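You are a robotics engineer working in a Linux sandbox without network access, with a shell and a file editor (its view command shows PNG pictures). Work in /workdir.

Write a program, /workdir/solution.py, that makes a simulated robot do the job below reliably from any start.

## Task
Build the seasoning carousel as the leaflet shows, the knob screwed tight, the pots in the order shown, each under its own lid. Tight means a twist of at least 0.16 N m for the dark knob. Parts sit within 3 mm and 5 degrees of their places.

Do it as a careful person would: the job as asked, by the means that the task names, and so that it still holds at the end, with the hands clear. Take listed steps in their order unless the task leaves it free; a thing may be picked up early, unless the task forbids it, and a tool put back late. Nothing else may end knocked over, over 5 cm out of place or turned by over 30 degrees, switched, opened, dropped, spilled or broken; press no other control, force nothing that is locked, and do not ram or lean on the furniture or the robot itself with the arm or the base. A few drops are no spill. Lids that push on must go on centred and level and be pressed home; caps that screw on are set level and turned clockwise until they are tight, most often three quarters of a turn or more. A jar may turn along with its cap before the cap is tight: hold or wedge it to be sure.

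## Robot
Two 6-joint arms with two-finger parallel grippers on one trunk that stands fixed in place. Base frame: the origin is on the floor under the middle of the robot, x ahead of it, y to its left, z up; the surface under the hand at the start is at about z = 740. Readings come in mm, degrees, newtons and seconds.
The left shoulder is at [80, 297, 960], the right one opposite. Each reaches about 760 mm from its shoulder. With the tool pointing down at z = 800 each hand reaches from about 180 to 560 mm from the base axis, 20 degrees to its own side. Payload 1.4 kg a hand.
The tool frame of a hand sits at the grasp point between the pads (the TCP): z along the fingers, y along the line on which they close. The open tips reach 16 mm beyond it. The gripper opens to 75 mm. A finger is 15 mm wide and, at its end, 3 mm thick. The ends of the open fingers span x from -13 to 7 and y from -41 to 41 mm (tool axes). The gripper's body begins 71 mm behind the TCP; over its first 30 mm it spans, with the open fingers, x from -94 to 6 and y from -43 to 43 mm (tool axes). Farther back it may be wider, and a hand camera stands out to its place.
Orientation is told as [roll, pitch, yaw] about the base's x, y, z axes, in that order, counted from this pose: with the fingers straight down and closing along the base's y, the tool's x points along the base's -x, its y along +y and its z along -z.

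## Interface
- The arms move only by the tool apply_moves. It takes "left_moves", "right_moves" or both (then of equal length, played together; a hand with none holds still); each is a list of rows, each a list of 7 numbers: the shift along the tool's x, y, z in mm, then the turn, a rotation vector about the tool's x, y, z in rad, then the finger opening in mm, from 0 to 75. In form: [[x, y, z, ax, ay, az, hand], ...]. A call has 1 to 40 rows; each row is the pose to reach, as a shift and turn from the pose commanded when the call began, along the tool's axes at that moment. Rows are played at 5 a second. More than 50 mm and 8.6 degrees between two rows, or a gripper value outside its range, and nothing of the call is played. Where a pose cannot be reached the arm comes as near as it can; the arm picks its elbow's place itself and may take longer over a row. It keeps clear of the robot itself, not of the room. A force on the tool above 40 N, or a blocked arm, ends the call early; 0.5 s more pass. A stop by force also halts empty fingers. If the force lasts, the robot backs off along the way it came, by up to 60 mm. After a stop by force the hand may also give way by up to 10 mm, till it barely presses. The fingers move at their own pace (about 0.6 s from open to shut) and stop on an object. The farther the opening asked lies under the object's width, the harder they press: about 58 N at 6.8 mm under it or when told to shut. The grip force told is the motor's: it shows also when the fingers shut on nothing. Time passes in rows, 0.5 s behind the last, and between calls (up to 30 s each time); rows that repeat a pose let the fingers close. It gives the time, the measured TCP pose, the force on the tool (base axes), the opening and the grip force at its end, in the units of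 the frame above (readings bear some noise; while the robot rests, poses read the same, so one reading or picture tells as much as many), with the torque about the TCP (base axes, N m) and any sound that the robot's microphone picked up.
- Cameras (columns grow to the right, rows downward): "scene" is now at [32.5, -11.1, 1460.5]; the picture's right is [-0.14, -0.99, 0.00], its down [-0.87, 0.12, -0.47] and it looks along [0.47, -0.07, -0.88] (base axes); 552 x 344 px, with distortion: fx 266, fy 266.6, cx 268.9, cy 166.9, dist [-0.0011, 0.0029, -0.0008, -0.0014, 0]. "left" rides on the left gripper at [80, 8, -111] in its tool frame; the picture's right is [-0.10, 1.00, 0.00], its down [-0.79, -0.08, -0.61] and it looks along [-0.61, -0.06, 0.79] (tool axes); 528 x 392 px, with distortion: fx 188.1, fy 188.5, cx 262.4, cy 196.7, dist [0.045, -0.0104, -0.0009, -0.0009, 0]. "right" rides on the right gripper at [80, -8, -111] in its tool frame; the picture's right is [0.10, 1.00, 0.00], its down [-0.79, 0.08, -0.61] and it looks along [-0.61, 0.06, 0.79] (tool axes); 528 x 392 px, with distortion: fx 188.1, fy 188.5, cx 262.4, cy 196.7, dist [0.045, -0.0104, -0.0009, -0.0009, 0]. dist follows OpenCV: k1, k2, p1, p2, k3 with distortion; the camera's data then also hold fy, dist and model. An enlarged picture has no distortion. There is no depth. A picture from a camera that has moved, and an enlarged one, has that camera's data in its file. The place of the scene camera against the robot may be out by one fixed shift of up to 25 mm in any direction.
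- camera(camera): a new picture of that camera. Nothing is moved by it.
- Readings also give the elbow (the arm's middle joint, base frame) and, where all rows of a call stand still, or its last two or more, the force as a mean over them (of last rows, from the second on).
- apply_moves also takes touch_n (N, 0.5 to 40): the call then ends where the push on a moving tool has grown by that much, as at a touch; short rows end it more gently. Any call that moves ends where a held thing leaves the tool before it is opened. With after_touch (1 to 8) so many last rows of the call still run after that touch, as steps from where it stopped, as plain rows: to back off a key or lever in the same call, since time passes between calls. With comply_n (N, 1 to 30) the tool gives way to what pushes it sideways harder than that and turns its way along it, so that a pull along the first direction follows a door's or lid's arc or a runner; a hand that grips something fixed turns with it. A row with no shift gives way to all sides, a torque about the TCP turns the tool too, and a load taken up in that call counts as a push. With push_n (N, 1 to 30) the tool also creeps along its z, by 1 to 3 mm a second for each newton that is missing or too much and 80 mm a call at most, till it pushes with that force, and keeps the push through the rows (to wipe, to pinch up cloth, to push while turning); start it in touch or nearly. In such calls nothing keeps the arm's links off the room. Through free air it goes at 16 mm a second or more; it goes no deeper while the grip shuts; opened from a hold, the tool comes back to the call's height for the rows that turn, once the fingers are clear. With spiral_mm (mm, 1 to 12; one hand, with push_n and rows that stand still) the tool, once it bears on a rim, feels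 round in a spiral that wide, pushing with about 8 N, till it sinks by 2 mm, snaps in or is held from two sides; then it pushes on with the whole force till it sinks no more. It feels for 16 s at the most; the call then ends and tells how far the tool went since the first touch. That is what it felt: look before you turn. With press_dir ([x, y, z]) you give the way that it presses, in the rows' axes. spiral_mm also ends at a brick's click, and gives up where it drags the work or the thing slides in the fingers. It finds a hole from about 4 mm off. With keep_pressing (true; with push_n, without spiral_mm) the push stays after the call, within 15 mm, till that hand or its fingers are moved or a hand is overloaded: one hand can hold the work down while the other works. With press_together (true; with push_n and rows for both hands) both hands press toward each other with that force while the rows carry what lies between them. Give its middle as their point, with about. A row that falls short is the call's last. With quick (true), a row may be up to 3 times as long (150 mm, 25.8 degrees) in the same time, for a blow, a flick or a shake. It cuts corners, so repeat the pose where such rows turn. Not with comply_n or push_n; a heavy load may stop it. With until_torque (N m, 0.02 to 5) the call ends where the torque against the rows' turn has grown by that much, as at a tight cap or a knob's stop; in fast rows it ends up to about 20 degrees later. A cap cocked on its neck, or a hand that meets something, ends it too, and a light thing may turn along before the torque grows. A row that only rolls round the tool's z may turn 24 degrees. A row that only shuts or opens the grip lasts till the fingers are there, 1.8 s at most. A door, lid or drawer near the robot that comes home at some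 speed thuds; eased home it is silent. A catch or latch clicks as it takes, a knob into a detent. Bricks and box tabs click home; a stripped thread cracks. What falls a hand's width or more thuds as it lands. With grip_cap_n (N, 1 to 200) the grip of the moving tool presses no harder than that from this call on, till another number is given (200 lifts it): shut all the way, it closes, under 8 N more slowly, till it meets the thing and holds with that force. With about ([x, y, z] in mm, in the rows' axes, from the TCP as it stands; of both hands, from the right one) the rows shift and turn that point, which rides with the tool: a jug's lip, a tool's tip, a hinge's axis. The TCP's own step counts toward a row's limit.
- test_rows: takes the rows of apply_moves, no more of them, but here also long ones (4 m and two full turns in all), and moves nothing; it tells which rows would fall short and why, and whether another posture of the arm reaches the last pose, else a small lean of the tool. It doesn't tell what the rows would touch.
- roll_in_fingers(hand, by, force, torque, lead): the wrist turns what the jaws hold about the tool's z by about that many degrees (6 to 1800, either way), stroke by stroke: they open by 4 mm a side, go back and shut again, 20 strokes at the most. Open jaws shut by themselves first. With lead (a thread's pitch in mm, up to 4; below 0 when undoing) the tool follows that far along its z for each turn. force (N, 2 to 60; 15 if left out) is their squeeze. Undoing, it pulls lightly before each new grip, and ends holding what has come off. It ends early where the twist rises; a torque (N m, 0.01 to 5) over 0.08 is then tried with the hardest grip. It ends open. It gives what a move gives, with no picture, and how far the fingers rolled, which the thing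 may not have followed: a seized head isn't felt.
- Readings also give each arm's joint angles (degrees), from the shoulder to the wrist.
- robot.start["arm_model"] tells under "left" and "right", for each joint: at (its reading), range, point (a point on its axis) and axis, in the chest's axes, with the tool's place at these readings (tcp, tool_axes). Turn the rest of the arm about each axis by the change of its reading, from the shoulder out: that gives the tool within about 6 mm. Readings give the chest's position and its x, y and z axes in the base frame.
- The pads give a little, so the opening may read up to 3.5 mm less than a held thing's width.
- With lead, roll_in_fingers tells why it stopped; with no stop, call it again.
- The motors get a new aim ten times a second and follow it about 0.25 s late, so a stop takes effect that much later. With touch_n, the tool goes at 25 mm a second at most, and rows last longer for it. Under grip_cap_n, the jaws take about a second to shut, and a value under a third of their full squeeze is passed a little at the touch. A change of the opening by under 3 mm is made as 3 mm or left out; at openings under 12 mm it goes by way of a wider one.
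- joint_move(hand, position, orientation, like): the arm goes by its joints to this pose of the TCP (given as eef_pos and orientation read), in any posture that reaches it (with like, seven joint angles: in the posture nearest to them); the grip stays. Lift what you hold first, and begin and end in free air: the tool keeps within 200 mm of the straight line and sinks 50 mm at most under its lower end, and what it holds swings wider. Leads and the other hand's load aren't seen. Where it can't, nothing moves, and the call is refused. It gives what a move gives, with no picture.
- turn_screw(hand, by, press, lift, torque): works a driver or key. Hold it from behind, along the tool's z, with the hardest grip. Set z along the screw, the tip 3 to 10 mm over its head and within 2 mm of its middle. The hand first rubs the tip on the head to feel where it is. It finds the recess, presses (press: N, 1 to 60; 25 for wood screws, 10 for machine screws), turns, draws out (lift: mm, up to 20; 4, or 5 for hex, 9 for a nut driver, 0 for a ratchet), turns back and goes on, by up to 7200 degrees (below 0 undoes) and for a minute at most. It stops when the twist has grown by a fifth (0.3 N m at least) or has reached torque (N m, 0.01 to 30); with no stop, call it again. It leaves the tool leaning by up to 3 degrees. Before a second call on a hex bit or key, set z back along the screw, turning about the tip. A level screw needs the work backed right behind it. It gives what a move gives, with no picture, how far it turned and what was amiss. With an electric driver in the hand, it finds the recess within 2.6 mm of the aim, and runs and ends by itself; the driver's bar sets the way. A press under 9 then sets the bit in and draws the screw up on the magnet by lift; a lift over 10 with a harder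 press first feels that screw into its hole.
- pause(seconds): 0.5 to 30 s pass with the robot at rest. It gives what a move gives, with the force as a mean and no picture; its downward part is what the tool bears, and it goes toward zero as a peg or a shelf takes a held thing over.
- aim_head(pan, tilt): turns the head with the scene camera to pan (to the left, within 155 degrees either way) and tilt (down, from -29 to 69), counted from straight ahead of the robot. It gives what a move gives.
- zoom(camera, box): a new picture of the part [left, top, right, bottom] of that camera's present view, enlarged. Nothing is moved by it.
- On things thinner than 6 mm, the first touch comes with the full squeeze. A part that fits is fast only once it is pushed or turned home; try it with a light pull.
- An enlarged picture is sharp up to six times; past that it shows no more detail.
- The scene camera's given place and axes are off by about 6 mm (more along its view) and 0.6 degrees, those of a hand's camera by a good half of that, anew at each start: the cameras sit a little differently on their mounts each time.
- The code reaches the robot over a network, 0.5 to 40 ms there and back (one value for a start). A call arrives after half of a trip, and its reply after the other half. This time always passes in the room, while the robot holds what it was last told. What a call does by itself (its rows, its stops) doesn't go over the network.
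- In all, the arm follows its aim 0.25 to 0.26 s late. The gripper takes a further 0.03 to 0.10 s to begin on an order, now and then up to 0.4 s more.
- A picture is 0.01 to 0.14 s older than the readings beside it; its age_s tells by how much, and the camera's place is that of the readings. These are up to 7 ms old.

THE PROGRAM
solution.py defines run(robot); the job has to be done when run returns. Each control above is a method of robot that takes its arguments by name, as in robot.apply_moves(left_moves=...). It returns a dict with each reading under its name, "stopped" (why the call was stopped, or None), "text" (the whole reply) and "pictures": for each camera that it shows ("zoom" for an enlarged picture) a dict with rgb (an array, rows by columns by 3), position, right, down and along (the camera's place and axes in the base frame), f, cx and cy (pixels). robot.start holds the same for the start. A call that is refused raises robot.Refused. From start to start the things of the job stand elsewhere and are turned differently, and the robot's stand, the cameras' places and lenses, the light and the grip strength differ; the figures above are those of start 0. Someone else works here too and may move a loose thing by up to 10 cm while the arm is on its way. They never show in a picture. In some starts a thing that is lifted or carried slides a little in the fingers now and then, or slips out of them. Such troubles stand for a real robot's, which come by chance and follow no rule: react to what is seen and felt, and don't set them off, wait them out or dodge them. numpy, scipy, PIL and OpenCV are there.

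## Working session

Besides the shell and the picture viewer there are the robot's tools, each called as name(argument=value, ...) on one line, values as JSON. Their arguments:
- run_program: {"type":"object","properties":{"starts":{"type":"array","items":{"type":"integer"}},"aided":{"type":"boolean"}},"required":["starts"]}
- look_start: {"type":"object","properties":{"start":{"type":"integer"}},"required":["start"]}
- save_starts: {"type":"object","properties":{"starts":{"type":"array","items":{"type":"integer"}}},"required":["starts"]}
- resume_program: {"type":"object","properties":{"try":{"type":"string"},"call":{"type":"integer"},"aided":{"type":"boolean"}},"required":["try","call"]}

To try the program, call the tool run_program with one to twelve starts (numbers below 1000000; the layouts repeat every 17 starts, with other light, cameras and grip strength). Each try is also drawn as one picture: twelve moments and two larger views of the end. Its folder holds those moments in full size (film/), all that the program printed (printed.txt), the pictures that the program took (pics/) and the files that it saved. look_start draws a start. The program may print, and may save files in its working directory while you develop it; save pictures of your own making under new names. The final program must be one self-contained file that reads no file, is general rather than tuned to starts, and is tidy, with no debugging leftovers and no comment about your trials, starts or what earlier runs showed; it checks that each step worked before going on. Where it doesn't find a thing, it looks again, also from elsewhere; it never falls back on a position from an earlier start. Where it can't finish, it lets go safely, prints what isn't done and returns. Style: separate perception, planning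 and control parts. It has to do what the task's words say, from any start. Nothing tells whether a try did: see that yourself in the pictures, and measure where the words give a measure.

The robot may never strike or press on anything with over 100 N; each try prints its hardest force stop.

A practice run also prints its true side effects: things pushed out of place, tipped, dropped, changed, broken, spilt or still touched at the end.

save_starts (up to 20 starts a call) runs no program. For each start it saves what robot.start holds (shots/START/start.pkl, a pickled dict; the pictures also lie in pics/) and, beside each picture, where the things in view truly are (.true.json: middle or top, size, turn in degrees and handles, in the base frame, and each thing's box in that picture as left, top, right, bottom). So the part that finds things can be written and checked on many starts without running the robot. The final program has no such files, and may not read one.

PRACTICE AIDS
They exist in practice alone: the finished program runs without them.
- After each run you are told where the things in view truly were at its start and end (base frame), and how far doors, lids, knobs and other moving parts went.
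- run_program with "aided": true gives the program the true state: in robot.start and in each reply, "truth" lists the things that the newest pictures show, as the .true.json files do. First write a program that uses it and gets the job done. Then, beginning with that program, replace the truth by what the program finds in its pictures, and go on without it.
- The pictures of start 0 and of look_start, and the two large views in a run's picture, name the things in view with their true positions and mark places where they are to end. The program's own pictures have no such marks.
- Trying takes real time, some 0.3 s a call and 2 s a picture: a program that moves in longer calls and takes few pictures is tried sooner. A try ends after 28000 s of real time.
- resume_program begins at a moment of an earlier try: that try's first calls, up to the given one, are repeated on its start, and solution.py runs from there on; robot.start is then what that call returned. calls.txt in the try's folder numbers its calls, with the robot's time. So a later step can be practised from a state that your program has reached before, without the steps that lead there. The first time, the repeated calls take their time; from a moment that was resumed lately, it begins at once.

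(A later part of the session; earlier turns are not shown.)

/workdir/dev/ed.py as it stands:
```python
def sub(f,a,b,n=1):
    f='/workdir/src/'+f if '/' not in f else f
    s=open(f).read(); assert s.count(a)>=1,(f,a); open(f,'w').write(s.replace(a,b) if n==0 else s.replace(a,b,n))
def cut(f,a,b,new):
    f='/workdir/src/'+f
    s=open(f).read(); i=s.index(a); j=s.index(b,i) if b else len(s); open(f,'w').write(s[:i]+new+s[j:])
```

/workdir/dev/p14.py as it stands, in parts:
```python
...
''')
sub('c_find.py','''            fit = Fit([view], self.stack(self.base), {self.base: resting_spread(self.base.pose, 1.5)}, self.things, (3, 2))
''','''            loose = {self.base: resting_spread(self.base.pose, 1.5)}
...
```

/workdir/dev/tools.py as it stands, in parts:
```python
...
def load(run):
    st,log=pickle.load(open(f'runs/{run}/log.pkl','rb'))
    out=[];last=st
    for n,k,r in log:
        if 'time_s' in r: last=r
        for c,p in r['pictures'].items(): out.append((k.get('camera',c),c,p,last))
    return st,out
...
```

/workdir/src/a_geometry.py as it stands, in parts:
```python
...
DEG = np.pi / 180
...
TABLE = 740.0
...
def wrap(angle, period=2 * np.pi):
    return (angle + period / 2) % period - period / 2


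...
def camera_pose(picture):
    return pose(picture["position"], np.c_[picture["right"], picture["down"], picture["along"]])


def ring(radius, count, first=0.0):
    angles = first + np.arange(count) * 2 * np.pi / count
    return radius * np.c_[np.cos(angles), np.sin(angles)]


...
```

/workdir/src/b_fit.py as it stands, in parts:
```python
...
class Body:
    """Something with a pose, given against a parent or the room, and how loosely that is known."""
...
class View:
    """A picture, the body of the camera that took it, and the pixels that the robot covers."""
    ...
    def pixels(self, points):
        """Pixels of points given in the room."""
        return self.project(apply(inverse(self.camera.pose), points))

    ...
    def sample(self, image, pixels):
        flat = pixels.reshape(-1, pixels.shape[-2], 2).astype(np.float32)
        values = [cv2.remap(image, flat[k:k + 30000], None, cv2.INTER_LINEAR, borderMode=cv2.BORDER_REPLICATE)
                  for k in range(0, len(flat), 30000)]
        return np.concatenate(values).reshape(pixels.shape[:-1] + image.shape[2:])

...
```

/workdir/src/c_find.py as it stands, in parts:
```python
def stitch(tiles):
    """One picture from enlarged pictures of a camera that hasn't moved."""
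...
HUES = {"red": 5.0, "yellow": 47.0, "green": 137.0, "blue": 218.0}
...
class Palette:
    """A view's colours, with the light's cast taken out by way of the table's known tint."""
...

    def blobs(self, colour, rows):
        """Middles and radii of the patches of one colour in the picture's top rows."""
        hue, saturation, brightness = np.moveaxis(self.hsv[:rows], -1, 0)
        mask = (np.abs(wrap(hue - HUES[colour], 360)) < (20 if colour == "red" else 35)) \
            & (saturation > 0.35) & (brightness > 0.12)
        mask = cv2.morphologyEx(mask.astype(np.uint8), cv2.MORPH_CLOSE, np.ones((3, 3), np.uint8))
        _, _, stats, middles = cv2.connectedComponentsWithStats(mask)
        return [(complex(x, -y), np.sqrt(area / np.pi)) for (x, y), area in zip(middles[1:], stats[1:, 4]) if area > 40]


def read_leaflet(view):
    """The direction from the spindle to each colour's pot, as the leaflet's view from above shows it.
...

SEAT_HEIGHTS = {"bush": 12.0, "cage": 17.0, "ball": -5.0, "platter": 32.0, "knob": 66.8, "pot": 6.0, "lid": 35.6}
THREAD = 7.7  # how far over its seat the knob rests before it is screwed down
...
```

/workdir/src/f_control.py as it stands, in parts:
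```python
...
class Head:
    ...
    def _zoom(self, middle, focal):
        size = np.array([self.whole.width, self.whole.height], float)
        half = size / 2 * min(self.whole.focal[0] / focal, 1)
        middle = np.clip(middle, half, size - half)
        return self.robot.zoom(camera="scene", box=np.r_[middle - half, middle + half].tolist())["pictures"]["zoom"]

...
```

```bash
cd /workdir; ls runs/040_start130 runs/040_start130/pics | head -40; head -30 runs/040_start130/calls.txt | cut -c1-200; ls runs/040_start132/pics | tr '\n' ' '
```

```text
runs/040_start130:
calls.txt
film
film.png
pics
printed.txt
solution.py

runs/040_start130/pics:
000_left.json
000_left.png
000_right.json
000_right.png
000_scene.json
000_scene.png
004_scene.json
004_scene.png
005_zoom.json
005_zoom.png
006_zoom.json
006_zoom.png
007_zoom.json
007_zoom.png
008_zoom.json
008_zoom.png
009_zoom.json
009_zoom.png
010_zoom.json
010_zoom.png
011_zoom.json
011_zoom.png
012_zoom.json
012_zoom.png
013_zoom.json
013_zoom.png
014_zoom.json
014_zoom.png
018_zoom.json
018_zoom.png
019_right.json
1 2.0 s joint_move
2 3.9 s joint_move
3 5.0 s aim_head
4 5.0 s camera
5 5.0 s zoom
6 5.0 s zoom
7 5.0 s zoom
8 5.0 s zoom
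9 5.1 s zoom
10 5.1 s zoom
11 5.1 s zoom
12 5.1 s zoom
13 5.1 s zoom
14 5.1 s zoom
15 35.0 s apply_moves
16 36.2 s pause
17 36.2 s zoom
18 36.8 s camera
19 40.7 s apply_moves
20 42.0 s pause
21 42.0 s camera
22 46.5 s apply_moves
23 47.7 s pause
24 47.7 s camera
25 53.0 s apply_moves
26 57.0 s apply_moves
27 58.2 s pause
28 58.2 s zoom
29 58.6 s camera
30 62.2 s apply_moves
000_left.json 000_left.png 000_right.json 000_right.png 000_scene.json 000_scene.png 004_scene.json 004_scene.png 005_zoom.json 005_zoom.png 006_zoom.json 006_zoom.png 007_zoom.json 007_zoom.png 008_zoom.json 008_zoom.png 009_zoom.json 009_zoom.png 010_zoom.json 010_zoom.png 011_zoom.json 011_zoom.png 012_zoom.json 012_zoom.png 013_zoom.json 013_zoom.png 014_zoom.json 014_zoom.png 018_zoom.json 018_zoom.png 019_right.json 019_right.png 023_right.json 023_right.png 027_right.json 027_right.png 033_zoom.json 033_zoom.png 034_left.json 034_left.png 038_left.json 038_left.png 041_left.json 041_left.png 045_left.json 045_left.png 046_zoom.json 046_zoom.png 049_left.json 049_left.png 050_zoom.json 050_zoom.png 062_zoom.json 062_zoom.png 063_zoom.json 063_zoom.png 064_zoom.json 064_zoom.png 065_zoom.json 065_zoom.png 066_zoom.json 066_zoom.png 067_zoom.json 067_zoom.png 068_zoom.json 068_zoom.png 069_zoom.json 069_zoom.png 070_zoom.json 070_zoom.png 071_zoom.json 071_zoom.png 075_left.json 075_left.png 079_left.json 079_left.png 082_left.json 082_left.png 086_left.json 086_left.png 091_right.json 091_right.png 095_right.json 095_right.png 098_right.json 098_right.png 102_right.json 102_right.png 105_zoom.json 105_zoom.png 106_zoom.json 106_zoom.png 107_zoom.json 107_zoom.png 108_zoom.json 108_zoom.png 109_zoom.json 109_zoom.png 110_zoom.json 110_zoom.png 111_zoom.json 111_zoom.png 112_zoom.json 112_zoom.png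 113_zoom.json 113_zoom.png 114_zoom.json 114_zoom.png 118_left.json 118_left.png 121_left.json 121_left.png 125_left.json 125_left.png 128_left.json 128_left.png 133_right.json 133_right.png 137_right.json 137_right.png 140_right.json 140_right.png 143_right.json 143_right.png 146_zoom.json 146_zoom.png 147_zoom.json 147_zoom.png 148_zoom.json 148_zoom.png 149_zoom.json 149_zoom.png 150_zoom.json 150_zoom.png 151_zoom.json 151_zoom.png 152_zoom.json 152_zoom.png 153_zoom.json 153_zoom.png 154_zoom.json 154_zoom.png 155_zoom.json 155_zoom.png 
```

View /workdir/runs/040_start130/film.png

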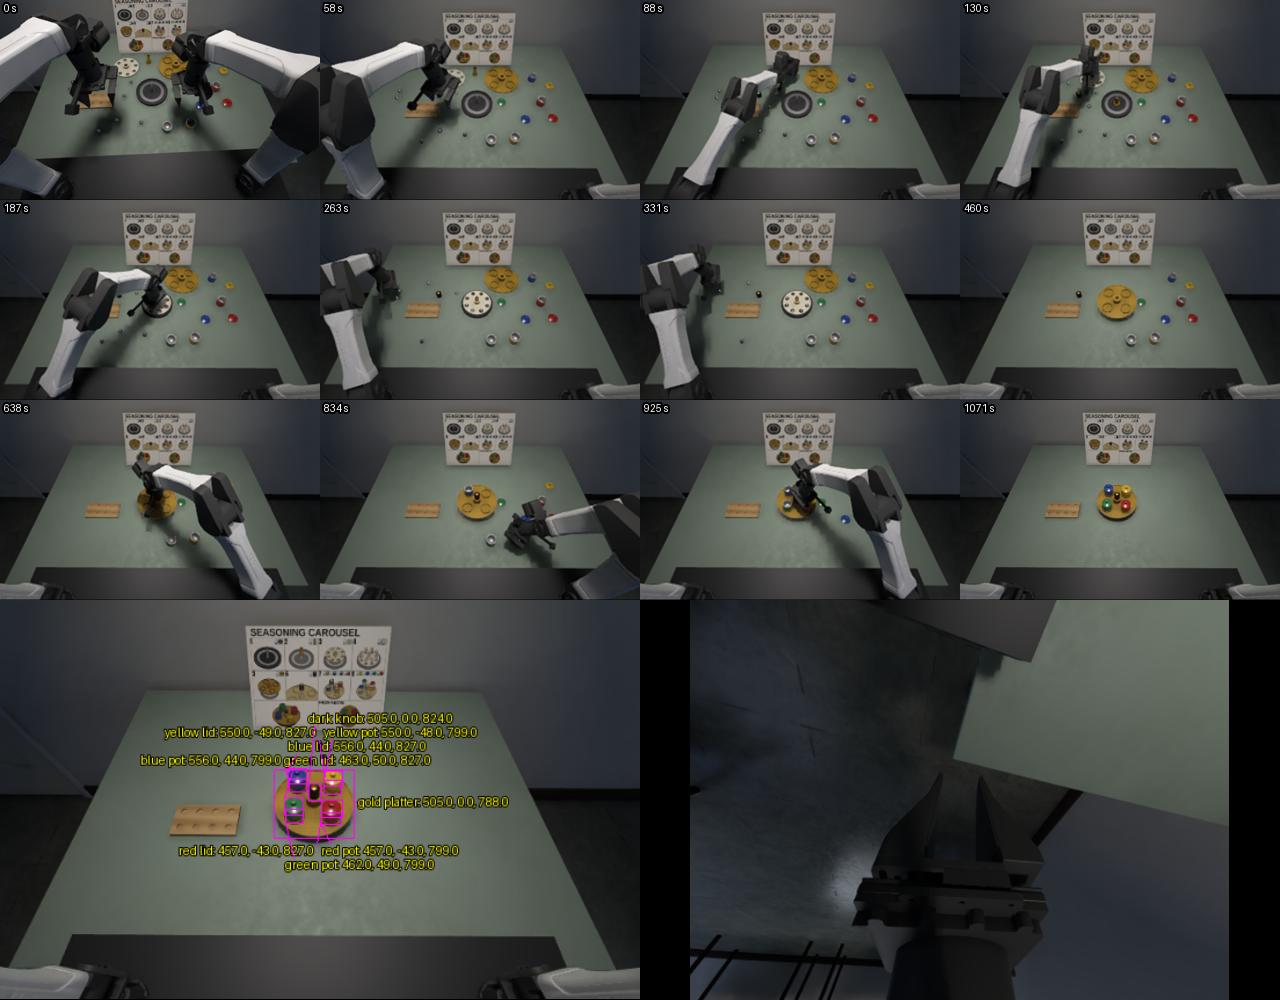

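```bash
cd /workdir; python - <<'E'
import cv2,numpy as np
rows=[]
for r in ('040_start130','040_start131'):
    ims=[cv2.imread(f'runs/{r}/pics/{k:03d}_zoom.png') for k in (12,13,14)]
    print([i.shape for i in ims])
    rows.append(np.hstack(ims))
im=np.vstack(rows); im=(255*(im/255.)**.7).astype(np.uint8)
cv2.imwrite('pics/a.png',im)
E
```

```text
[(347, 552, 3), (347, 552, 3), (347, 552, 3)]
[(347, 552, 3), (347, 552, 3), (347, 552, 3)]
```

View /workdir/pics/a.png

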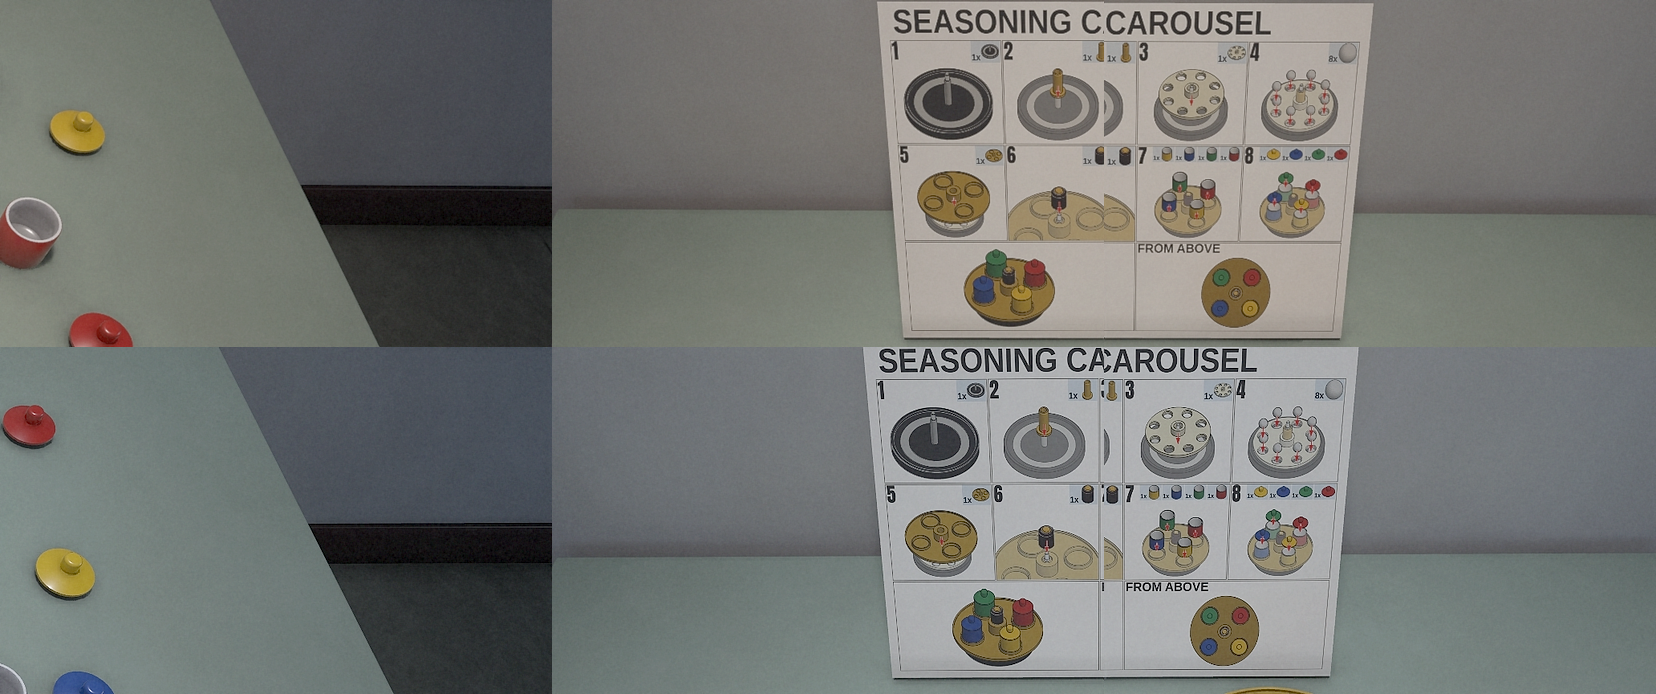

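```bash
cd /workdir; cat runs/040_start130/pics/013_zoom.json; echo; cat runs/040_start130/pics/004_scene.json; echo; cat dev/hk.py; ls runs | tr '\n' ' '
```

```text
{"position": [43.9, 0.2, 1470.4], "right": [0.0015, -1.0, 0.0], "down": [-0.8188, -0.0012, -0.5741], "along": [0.5741, 0.0008, -0.8188], "f": 1001.7, "cx": 539.5, "cy": 542.3, "age_s": 0.047}
{"position": [43.9, 0.2, 1470.4], "right": [0.0014, -1.0, 0.0], "down": [-0.8188, -0.0012, -0.5741], "along": [0.5741, 0.0008, -0.8188], "f": 266.5, "cx": 268.9, "cy": 166.9, "fy": 267.1, "dist": [-0.0011, 0.0029, -0.0008, -0.0014, 0], "model": "radial", "age_s": 0.04}
from tools import *
import types
exec(open('/workdir/dev/hooks.py').read().split('_run=run')[0])
class R0: t=0
DEV.robot=R0();DEV.log=sys.stdout
def undump(f):
    o=unpack(open(f,'rb').read())
    for v in o[2]: v.image=v.image.astype(np.float32)
    return o
002_start2 003_start2 004_start2 005_start2 005_start5 006_start2 006_start5 007_start2 008_start19 008_start2 009_start2 010_start3 011_start17 011_start18 011_start19 011_start20 011_start21 011_start22 011_start23 011_start24 011_start25 012_start26 012_start27 012_start28 012_start29 012_start30 012_start31 012_start32 012_start33 013_start17 013_start18 014_start17 015_start17 015_start18 015_start21 015_start23 016_start17 017_start17 018_start17 019_start17 020_start34 020_start35 020_start36 020_start37 020_start38 020_start39 021_start36 022_start36 023_start40 023_start41 023_start42 023_start43 024_start41 025_start43 026_start44 026_start45 026_start46 026_start47 026_start48 026_start58 027_start58 028_start58 029_start58 030_start16 031_start50 031_start51 031_start52 031_start53 031_start54 031_start75 032_start75 033_start75 034_start49 034_start55 034_start56 034_start57 034_start65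 034_start92 035_start109 035_start63 035_start66 035_start67 035_start69 035_start82 036_start109 037_start109 038_start69 039_start100 039_start101 039_start114 039_start116 039_start126 039_start68 039_start70 039_start71 039_start72 039_start73 039_start74 039_start86 040_start130 040_start131 040_start132 040_start133 040_start134 040_start135 040_start136 040_start137 040_start138 040_start139 040_start142 040_start143 
```

```bash
cd /workdir; cat dev/tools.py; cat > dev/t80.py <<'E'
from hk import *
import json,glob,os
def picture(f):
    d=json.load(open(f[:-4]+'.json')); d['rgb']=cv2.imread(f)[...,::-1]; return d
def first_panorama(run):
    fs=sorted(glob.glob(run+'/pics/*.png'))
    sc=[f for f in fs if f.endswith('_scene.png') and not f.endswith('000_scene.png')]
    if not sc: return None
    k=int(os.path.basename(sc[0])[:3]); tiles=[]
    while os.path.exists(f'{run}/pics/{k+1:03d}_zoom.png'):
        k+=1; tiles.append(picture(f'{run}/pics/{k:03d}_zoom.png'))
    if len(tiles)<8: return None
    return View(stitch(tiles),Body(camera_pose(picture(sc[0]))))
if __name__=='__main__':
    view=first_panorama('/workdir/runs/040_start130')
    print(read_leaflet(view))
    palette, names = Palette(view), ("red", "green", "blue")
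    rows = int(view.pixels(np.array([850.0, 0.0, TABLE]))[1])
    for n in HUES: print(n,[(round(z.real),round(-z.imag),round(r,1)) for z,r in palette.blobs(n,rows)])
    out=[]
    for trio in itertools.product(*(palette.blobs(name, rows) for name in names)):
        spots, radii = (np.array(column) for column in zip(*trio))
        for corner in range(3):
            a, b = spots[corner - 1] - spots[corner], spots[corner - 2] - spots[corner]
            misfit = min(abs(a - 1j * b), abs(a + 1j * b)) / (abs(a) + 1) + np.abs(radii / (abs(a) + 1) - 0.26).max()
            out.append((misfit,np.round(spots),radii))
    for o in sorted(out,key=lambda o:o[0])[:5]: print(o)
    hsv=palette.hsv[:rows]; bal=cv2.cvtColor(hsv,cv2.COLOR_HSV2BGR)
    im=np.clip(bal*150,0,255).astype(np.uint8)
    cv2.imwrite('/workdir/pics/a.png',im)
E
cd dev; python t80.py
```

```text
import pickle,json,sys,time,glob,os
exec(''.join(open(f).read() for f in sorted(glob.glob('/workdir/src/*.py'))))
np.set_printoptions(precision=2,suppress=True,linewidth=200)
def cam_pose(p): return pose(p['position'],np.c_[p['right'],p['down'],p['along']])
def read_pose(r,h):
    a,b,c=np.radians(r[h+'_orientation'])
    return pose(r[h+'_eef_pos'],rotation([0,0,c])@rotation([0,b,0])@rotation([a,0,0])@TOOL_DOWN)
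def load(run):
    st,log=pickle.load(open(f'runs/{run}/log.pkl','rb'))
    out=[];last=st
    for n,k,r in log:
        if 'time_s' in r: last=r
        for c,p in r['pictures'].items(): out.append((k.get('camera',c),c,p,last))
    return st,out
def draw(v,bodies,scale=1.5,gamma=0.6,spacing=2.5):
    im=(255*(v.image/255.)**gamma).astype(np.uint8)[...,::-1].copy()
    im[v.covered>0,0]=np.minimum(im[v.covered>0,0].astype(int)+50,255)
    im=cv2.resize(im,None,fx=scale,fy=scale,interpolation=cv2.INTER_CUBIC)
    for b in bodies:
        P,_=visible_outline(v,b,bodies,spacing)
        for x,y in v.pixels(P): cv2.circle(im,(int(((x+.5)*scale-.5)*16),int(((y+.5)*scale-.5)*16)),11,(255,0,255),-1,cv2.LINE_AA,4)
    return im
def mosaic(ims,cols,out):
    h=max(i.shape[0] for i in ims);w=max(i.shape[1] for i in ims)
    ims=[np.pad(i,((0,h-i.shape[0]),(0,w-i.shape[1]),(0,0))) for i in ims]
    while len(ims)%cols: ims.append(np.zeros_like(ims[0]))
    cv2.imwrite(out,np.vstack([np.hstack(ims[i:i+cols]) for i in range(0,len(ims),cols)]))
OB2=[('bush',391.8,19.8,0),('cage',686.5,155.3,18.1),('platter',740.4,-167,-89.3),('base',555.1,-50,0),('knob',683.7,290.8,0)]+[('ball',x,y,0) for x,y in((352,83),(358,231),(457,107),(548,117),(401,229),(449,415),(481,348),(614,295))]+[('pot',x,y,0) for x,y in((600,-344),(698,-484),(340,-307),(560,-213))]+[('lid',x,y,0) for x,y in((425,-205),(546,-542),(492,-333),(447,-475))]
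def map2(): return [Body(upright((x,y,740),a*DEG),kind=k,name=k) for k,x,y,a in OB2]
def survey_run(s): return glob.glob(f'/workdir/runs/01[12]_start{s}')[0].split('/')[-1]
def survey_data(s):
    st,log=pickle.load(open(f'/workdir/runs/{survey_run(s)}/log.pkl','rb'))
    tiles=[r['pictures']['zoom'] for n,k,r in log if n=='zoom' and k['camera']=='scene']
    truth={}
    for n,k,r in log:
        for t in r.get('truth',[]): truth[(t['name'],tuple(t['centre']))]=t
    return st,log,tiles,list(truth.values())
note=lambda *a,**k:0
{'red': np.float64(-0.8047463088528578), 'green': np.float64(0.7554691402288718), 'blue': np.float64(-3.946338962442651), 'yellow': np.float64(-2.3861235133609213)}
red [(1239, 157, np.float64(5.5)), (1131, 159, np.float64(4.3)), (1211, 188, np.float64(6.6)), (1105, 196, np.float64(6.7)), (1211, 206, np.float64(3.9)), (979, 211, np.float64(3.7)), (954, 277, np.float64(12.5)), (1149, 281, np.float64(8.6))]
yellow [(1022, 54, np.float64(6.1)), (978, 87, np.float64(10.0)), (1022, 152, np.float64(3.8)), (1171, 156, np.float64(5.8)), (913, 158, np.float64(7.0)), (1063, 159, np.float64(4.5)), (873, 200, np.float64(31.0)), (1087, 216, np.float64(22.0)), (979, 193, np.float64(4.3)), (1196, 218, np.float64(18.3)), (979, 223, np.float64(31.6)), (1161, 213, np.float64(4.8)), (932, 296, np.float64(30.6)), (1135, 292, np.float64(29.3))]
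green [(1216, 156, np.float64(5.4)), (1109, 159, np.float64(3.7)), (1184, 180, np.float64(5.3)), (1077, 188, np.float64(4.6)), (915, 266, np.float64(11.4)), (1118, 281, np.float64(7.9))]
blue [(1194, 156, np.float64(5.5)), (1086, 159, np.float64(4.1)), (1173, 199, np.float64(5.4)), (1066, 207, np.float64(4.4)), (903, 293, np.float64(11.4)), (1117, 312, np.float64(7.5))]
(np.float64(0.06953663758878378), array([1149.-281.j, 1118.-281.j, 1117.-312.j]), array([8.63, 7.88, 7.48]))
(np.float64(0.18264500633472527), array([1105.-196.j, 1077.-188.j, 1086.-159.j]), array([6.72, 4.58, 4.07]))
(np.float64(0.21235620857806436), array([1211.-188.j, 1184.-180.j, 1194.-156.j]), array([6.63, 5.32, 5.5 ]))
(np.float64(0.2438487111538666), array([1131.-159.j, 1216.-156.j, 1173.-199.j]), array([4.26, 5.35, 5.41]))
(np.float64(0.313171808095891), array([1131.-159.j, 1118.-281.j, 1066.-207.j]), array([4.26, 7.88, 4.41]))
```

View /workdir/pics/a.png

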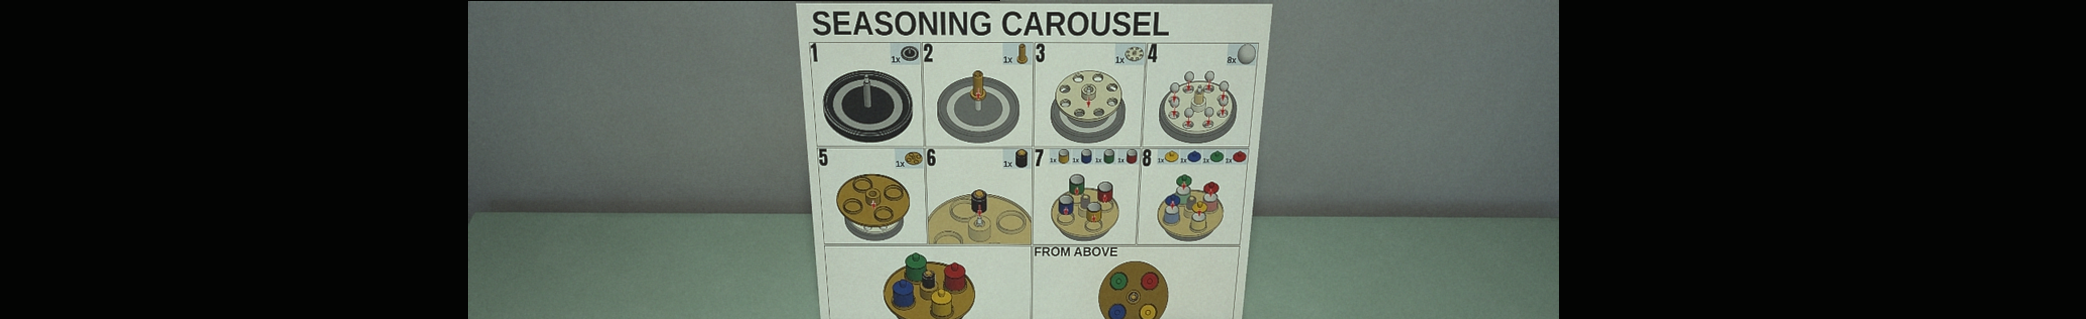

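```bash
cd /workdir/dev; cat > p15.py <<'E'
from ed import *
cut('c_find.py','    def blobs(self, colour, rows):','SEAT_HEIGHTS = ','''    def mask(self, colour):
        hue, saturation, brightness = np.moveaxis(self.hsv, -1, 0)
        near = np.abs(wrap(hue - HUES[colour], 360)) < (20 if colour == "red" else 35)
        return (near & (saturation > 0.35) & (brightness > 0.12)).astype(np.uint8)

    def blobs(self, colour):
        """Middles (as complex numbers, with up in the picture upward) and radii of the patches of one colour."""
        mask = cv2.morphologyEx(self.mask(colour), cv2.MORPH_CLOSE, np.ones((3, 3), np.uint8))
        _, _, stats, middles = cv2.connectedComponentsWithStats(mask)
        return [(complex(x, -y), np.sqrt(area / np.pi)) for (x, y), area in zip(middles[1:], stats[1:, 4]) if area > 40]


def read_leaflet(view):
    """The direction from the spindle to each colour's pot, as the leaflet's view from above shows it.

    There the red, green and blue pots are three corners of a square, and yellow takes the fourth.
    They stand on a round gold platter with bare paper about it.
    """
    palette, names = Palette(view), ("red", "green", "blue")
    gold = palette.mask("yellow").astype(np.float32)

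    def gold_share(middle, radius):
        return view.sample(gold, (middle.real, -middle.imag) + ring(radius, 48)).mean()
    best, order = 0.2, None
    for trio in itertools.product(*map(palette.blobs, names)):
        spots, radii = (np.array(column) for column in zip(*trio))
        for corner in range(3):
            a, b = spots[corner - 1] - spots[corner], spots[corner - 2] - spots[corner]
            side, middle = (abs(a) + abs(b)) / 2 + 1e-6, spots[corner] + (a + b) / 2
            misfit = min(abs(a - 1j * b), abs(a + 1j * b)) / side + np.abs(radii / side - 0.26).max()
            if misfit < best and gold_share(middle, 1.03 * side) > 0.7 and gold_share(middle, 1.3 * side) < 0.15:
                rays = np.append(spots, spots[corner] + a + b) - middle
                best, order = misfit, dict(zip(names + ("yellow",), np.angle(rays) - np.pi / 2))
    return order


''')
E
python p15.py; cat > t81.py <<'E'
from t80 import *
runs=sorted(glob.glob('/workdir/runs/0[1-4]*'))
seen=set()
for run in runs:
    s=run.split('start')[-1]
    if s in seen: continue
    try: view=first_panorama(run)
    except Exception as e: view=None
    if view is None: continue
    seen.add(s)
    t=time.process_time();o=read_leaflet(view);t=time.process_time()-t
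    palette, names = Palette(view), ("red", "green", "blue")
    gold = palette.mask("yellow").astype(np.float32)
    gs=lambda middle,radius: view.sample(gold, (middle.real, -middle.imag) + ring(radius, 48)).mean()
    out=[]
    for trio in itertools.product(*map(palette.blobs, names)):
        spots, radii = (np.array(column) for column in zip(*trio))
        for corner in range(3):
            a, b = spots[corner - 1] - spots[corner], spots[corner - 2] - spots[corner]
            side, middle = (abs(a) + abs(b)) / 2 + 1e-6, spots[corner] + (a + b) / 2
            misfit = min(abs(a - 1j * b), abs(a + 1j * b)) / side + np.abs(radii / side - 0.26).max()
            if misfit<0.35: out.append((misfit,side,*[gs(middle,k*side) for k in (0.4,0.96,1.0,1.03,1.06,1.2,1.3)]))
    out.sort()
    print(s,o and [round(wrap(v)/DEG) for v in o.values()],'%.1fs'%t,np.array(out[0]) if out else None,'| others max gold',[ '%.2f/%.2f/%.2f'%(x[0],x[5],x[8]) for x in out[1:] if x[5]>0.4],flush=True)
E
OMP_NUM_THREADS=1 python t81.py
```

```text
17 [-45, 45, 135, -135] 0.3s [ 0.03 30.4   1.    0.89  0.98  1.    1.    0.    0.  ] | others max gold []
18 [-47, 42, 133, -138] 0.2s [ 0.06 30.82  1.    0.89  0.99  1.    1.    0.    0.  ] | others max gold []
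19 [-46, 42, 134, -138] 0.2s [ 0.08 30.32  1.    0.89  0.95  1.    0.96  0.    0.  ] | others max gold []
20 [-46, 43, 134, -137] 0.3s [ 0.1  31.01  1.    0.88  0.94  0.99  0.89  0.    0.  ] | others max gold []
21 [-45, 45, 135, -135] 0.2s [ 0.03 30.79  1.    0.91  0.99  1.    1.    0.    0.  ] | others max gold []
22 [-46, 43, 134, -137] 0.2s [ 0.05 30.6   1.    0.89  0.96  0.99  0.98  0.    0.  ] | others max gold []
23 [-48, 41, 132, -139] 0.2s [ 0.14 30.7   1.    0.88  0.93  0.92  0.72  0.02  0.  ] | others max gold []
24 [-48, 42, 132, -138] 0.2s [ 0.13 30.3   0.99  0.9   0.94  0.97  0.82  0.03  0.  ] | others max gold []
25 [-46, 43, 134, -137] 0.2s [ 0.05 30.49  1.    0.92  0.98  1.    1.    0.    0.  ] | others max gold []
26 [-46, 43, 134, -137] 0.2s [ 0.06 30.69  1.    0.9   0.98  1.    0.98  0.    0.  ] | others max gold []
27 [-48, 40, 132, -140] 0.2s [ 0.16 30.99  0.99  0.87  0.86  0.72  0.6   0.02  0.  ] | others max gold []
28 [-46, 43, 134, -137] 0.2s [ 0.06 30.73  1.    0.92  0.98  1.    0.99  0.    0.  ] | others max gold []
29 [-46, 44, 134, -136] 0.2s [ 0.05 31.04  1.    0.9   0.98  1.    0.99  0.    0.  ] | others max gold []
30 [-42, 47, 138, -133] 0.3s [ 0.07 30.37  1.    0.92  0.99  1.    0.99  0.    0.  ] | others max gold []
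31 [-47, 43, 133, -137] 0.3s [ 0.11 31.49  1.    0.9   0.95  0.99  0.91  0.    0.  ] | others max gold []
32 [-45, 45, 135, -135] 0.2s [ 0.03 30.65  1.    0.9   1.    1.    1.    0.    0.  ] | others max gold []
33 [-43, 46, 137, -134] 0.3s [ 0.06 30.39  1.    0.93  0.99  1.    1.    0.    0.  ] | others max gold []
34 [-44, 45, 136, -135] 0.3s [ 0.05 31.07  1.    0.89  0.98  1.    1.    0.    0.  ] | others max gold []
35 [-46, 44, 134, -136] 0.2s [ 0.06 31.02  1.    0.92  0.99  1.    1.    0.    0.  ] | others max gold []
36 [-46, 43, 134, -137] 0.2s [ 0.07 30.23  1.    0.89  0.97  1.    0.98  0.    0.  ] | others max gold []
37 [-46, 43, 134, -137] 0.2s [ 0.09 30.73  1.    0.88  0.94  0.99  0.95  0.    0.  ] | others max gold []
38 [-45, 44, 135, -136] 0.2s [ 0.04 30.98  1.    0.92  1.    1.    1.    0.    0.  ] | others max gold []
39 [-45, 45, 135, -135] 0.2s [ 0.04 30.64  1.    0.9   0.98  1.    0.99  0.    0.  ] | others max gold []
40 [-48, 40, 132, -140] 0.3s [ 0.13 31.31  0.98  0.88  0.92  0.88  0.71  0.03  0.  ] | others max gold []
41 [-48, 41, 132, -139] 0.3s [ 0.13 31.83  0.99  0.86  0.93  0.91  0.75  0.03  0.  ] | others max gold []
42 [-46, 43, 134, -137] 0.2s [ 0.05 31.14  1.    0.9   0.98  1.    0.99  0.    0.  ] | others max gold []
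43 [-46, 43, 134, -137] 0.2s [ 0.06 31.35  1.    0.91  0.98  1.    0.98  0.    0.  ] | others max gold []
44 [-48, 41, 132, -139] 0.2s [ 0.16 30.87  0.99  0.86  0.9   0.83  0.67  0.08  0.  ] | others max gold []
45 [-46, 43, 134, -137] 0.2s [ 0.06 31.37  1.    0.89  0.98  1.    0.95  0.    0.  ] | others max gold []
46 [-46, 43, 134, -137] 0.2s [ 0.06 31.11  1.    0.91  0.98  1.    0.97  0.    0.  ] | others max gold []
47 [-42, 48, 138, -132] 0.3s [ 0.07 31.26  0.99  0.94  0.99  1.    0.97  0.    0.  ] | others max gold []
48 [-46, 43, 134, -137] 0.2s [ 0.09 31.16  1.    0.89  0.96  0.99  0.87  0.    0.  ] | others max gold []
58 [-48, 41, 132, -139] 0.2s [ 0.13 30.9   0.99  0.87  0.92  0.88  0.71  0.01  0.  ] | others max gold []
50 [-43, 46, 137, -134] 0.3s [ 0.07 31.09  1.    0.93  0.99  1.    1.    0.    0.  ] | others max gold []
51 [-45, 44, 135, -136] 0.3s [ 0.04 30.64  1.    0.9   0.99  1.    1.    0.    0.  ] | others max gold []
52 [-45, 45, 135, -135] 0.2s [ 0.05 30.72  1.    0.9   0.99  1.    1.    0.    0.  ] | others max gold []
53 [-46, 42, 134, -138] 0.3s [ 0.07 31.2   1.    0.89  0.97  1.    0.94  0.    0.  ] | others max gold []
54 [-47, 42, 133, -138] 0.2s [ 0.09 31.19  1.    0.89  0.95  0.99  0.9   0.    0.  ] | others max gold []
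75 [-48, 41, 132, -139] 0.3s [ 0.14 30.97  1.    0.88  0.92  0.84  0.67  0.    0.  ] | others max gold []
49 [-44, 45, 136, -135] 0.2s [ 0.03 30.86  1.    0.91  1.    1.    1.    0.    0.  ] | others max gold []
55 [-45, 44, 135, -136] 0.2s [ 0.04 31.14  1.    0.91  1.    1.    1.    0.    0.  ] | others max gold []
56 [-46, 43, 134, -137] 0.2s [ 0.06 30.86  1.    0.91  0.98  1.    0.97  0.    0.  ] | others max gold []
57 [-49, 41, 131, -139] 0.2s [ 0.13 30.86  1.    0.88  0.93  0.9   0.7   0.01  0.  ] | others max gold []
65 [-47, 42, 133, -138] 0.2s [ 0.1  31.37  1.    0.88  0.94  0.97  0.84  0.    0.  ] | others max gold []
92 [-48, 40, 132, -140] 0.2s [ 0.14 31.37  1.    0.89  0.92  0.89  0.7   0.04  0.  ] | others max gold []
109 [-49, 40, 131, -140] 0.2s [ 0.14 31.16  1.    0.88  0.94  0.89  0.7   0.01  0.  ] | others max gold []
63 [-46, 44, 134, -136] 0.2s [ 0.06 31.11  1.    0.9   0.98  1.    0.96  0.    0.  ] | others max gold []
66 [-44, 46, 136, -134] 0.2s [ 0.02 30.93  1.    0.92  0.99  1.    1.    0.    0.  ] | others max gold []
67 [-43, 46, 137, -134] 0.3s [ 0.07 30.73  1.    0.94  0.99  1.    1.    0.    0.  ] | others max gold []
69 [-46, 44, 134, -136] 0.3s [ 0.05 30.83  1.    0.9   0.99  1.    0.98  0.    0.  ] | others max gold []
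82 [-47, 43, 133, -137] 0.2s [ 0.09 30.91  1.    0.89  0.95  0.99  0.91  0.    0.  ] | others max gold []
100 [-45, 44, 135, -136] 0.2s [ 0.03 30.81  1.    0.91  1.    1.    1.    0.    0.  ] | others max gold []
101 [-43, 46, 137, -134] 0.2s [ 0.06 31.21  1.    0.92  0.99  1.    1.    0.    0.  ] | others max gold []
114 [-46, 43, 134, -137] 0.2s [ 0.06 31.15  1.    0.93  0.99  1.    0.98  0.    0.  ] | others max gold []
116 [-47, 43, 133, -137] 0.2s [ 0.1  31.02  1.    0.89  0.94  0.99  0.95  0.    0.  ] | others max gold []
126 [-48, 41, 132, -139] 0.2s [ 0.15 31.33  0.99  0.87  0.91  0.85  0.68  0.01  0.  ] | others max gold []
68 [-45, 44, 135, -136] 0.2s [ 0.04 31.32  1.    0.9   1.    1.    1.    0.    0.  ] | others max gold []
70 [-46, 43, 134, -137] 0.2s [ 0.09 30.42  1.    0.88  0.97  1.    0.98  0.    0.  ] | others max gold []
71 [-46, 43, 134, -137] 0.2s [ 0.1  31.22  1.    0.89  0.94  0.97  0.83  0.    0.  ] | others max gold []
72 [-45, 44, 135, -136] 0.2s [ 0.04 30.93  1.    0.91  0.99  1.    1.    0.    0.  ] | others max gold []
73 [-46, 43, 134, -137] 0.3s [ 0.07 31.04  1.    0.87  0.96  1.    1.    0.    0.  ] | others max gold []
74 [-48, 41, 132, -139] 0.2s [ 0.14 31.23  1.    0.89  0.92  0.87  0.71  0.01  0.  ] | others max gold []
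86 [-46, 43, 134, -137] 0.2s [ 0.06 30.82  1.    0.89  0.98  1.    1.    0.    0.  ] | others max gold []
130 [-46, 43, 134, -137] 0.2s [ 0.06 31.2   1.    0.9   0.98  1.    0.99  0.    0.  ] | others max gold []
131 [-45, 44, 135, -136] 0.2s [ 0.06 31.21  1.    0.89  0.98  1.    1.    0.    0.  ] | others max gold []
132 [-42, 47, 138, -133] 0.2s [ 0.06 31.1   1.    0.91  0.98  1.    1.    0.    0.  ] | others max gold []
133 [-47, 42, 133, -138] 0.2s [ 0.1  30.72  1.    0.89  0.93  0.98  0.91  0.    0.  ] | others max gold []
134 [-44, 46, 136, -134] 0.2s [ 0.02 31.14  1.    0.91  1.    1.    1.    0.    0.  ] | others max gold []
135 [-44, 46, 136, -134] 0.2s [ 0.06 31.11  1.    0.93  0.99  1.    1.    0.    0.  ] | others max gold []
136 [-45, 45, 135, -135] 0.2s [ 0.04 31.06  1.    0.92  1.    1.    1.    0.    0.  ] | others max gold []
137 [-45, 44, 135, -136] 0.2s [ 0.05 30.92  1.    0.91  0.99  1.    1.    0.    0.  ] | others max gold []
138 [-47, 42, 133, -138] 0.2s [ 0.08 30.33  1.    0.9   0.95  0.99  0.96  0.    0.  ] | others max gold []
139 [-46, 43, 134, -137] 0.2s [ 0.09 30.59  1.    0.9   0.94  0.98  0.86  0.    0.  ] | others max gold []
142 [-49, 40, 131, -140] 0.2s [ 0.13 31.31  0.99  0.88  0.92  0.93  0.78  0.04  0.  ] | others max gold []
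143 [-48, 41, 132, -139] 0.2s [ 0.14 31.16  1.    0.88  0.92  0.88  0.72  0.03  0.  ] | others max gold []
```

```bash
cd /workdir/dev; cat > p16.py <<'E'
from ed import *
cut('c_find.py','    def gold_share(middle, radius):','SEAT_HEIGHTS = ','''    def gold_share(middle, a, b):
        around = middle + ring(1, 48) @ (a, b)
        return view.sample(gold, np.c_[around.real, -around.imag]).mean()
    best, order = 0.3, None
    for trio in itertools.product(*map(palette.blobs, names)):
        spots, radii = (np.array(column) for column in zip(*trio))
        for corner in range(3):
            a, b = spots[corner - 1] - spots[corner], spots[corner - 2] - spots[corner]
            side, middle = (abs(a) + abs(b)) / 2 + 1e-6, spots[corner] + (a + b) / 2
            misfit = min(abs(a - 1j * b), abs(a + 1j * b)) / side + np.abs(radii / side - 0.26).max()
            if misfit < best and gold_share(middle, a, b) > 0.75 and gold_share(middle, 1.3 * a, 1.3 * b) < 0.15:
                rays = np.append(spots, spots[corner] + a + b) - middle
                best, order = misfit, dict(zip(names + ("yellow",), np.angle(rays) - np.pi / 2))
    return order


''')
E
python p16.py; cat > t81.py <<'E'
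from t80 import *
runs=sorted(glob.glob('/workdir/runs/0[1-9]*'))
seen=set();res=[]
for run in runs:
    s=run.split('start')[-1]
    if s in seen: continue
    try: view=first_panorama(run)
    except Exception as e: view=None
    if view is None: continue
    seen.add(s)
    o=read_leaflet(view)
    e=np.abs(wrap(np.array(list(o.values()))-np.radians([-45,45,135,-135]))).max()/DEG if o else 999
    res.append(e)
    if e>6: print(s,e)
print(len(res),max(res))
E
OMP_NUM_THREADS=1 python t81.py; cd ..; sed -n 30,64p runs/040_start132/calls.txt | cut -c1-150 | tr '\n' ';'; python - <<'E'
import cv2,numpy as np
r='runs/040_start132/pics/'
ims=[cv2.resize(cv2.imread(r+n+'.png'),(528,392)) for n in ('041_left','045_left','046_zoom','049_left','050_zoom')]
ims.append(cv2.resize(cv2.imread(r+'066_zoom.png'),(528,392)))
im=np.vstack([np.hstack(ims[:3]),np.hstack(ims[3:])]); im=(255*(im/255.)**.7).astype(np.uint8)
cv2.imwrite('pics/a.png',im)
E
```

```text
75 5.067956713823794
30 59.9 s apply_moves;31 61.1 s pause;32 61.1 s camera;33 64.8 s apply_moves;34 66.0 s pause;35 66.0 s camera;36 71.1 s apply_moves;37 75.2 s apply_moves;38 75.2 s camera;39 75.2 s zoom;40 76.8 s apply_moves;41 76.8 s camera;42 76.8 s zoom;43 78.3 s apply_moves;44 79.7 s apply_moves;45 80.8 s apply_moves;46 83.0 s apply_moves;47 83.7 s joint_move;48 84.4 s apply_moves;49 85.5 s apply_moves;50 87.1 s apply_moves;51 91.0 s apply_moves;52 91.1 s zoom;53 91.1 s zoom;54 91.1 s zoom;55 91.1 s zoom;56 91.1 s zoom;57 91.1 s zoom;58 91.1 s zoom;59 91.1 s zoom;60 91.1 s zoom;61 91.2 s zoom;62 98.6 s apply_moves;63 99.9 s pause;64 99.9 s camera;
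```

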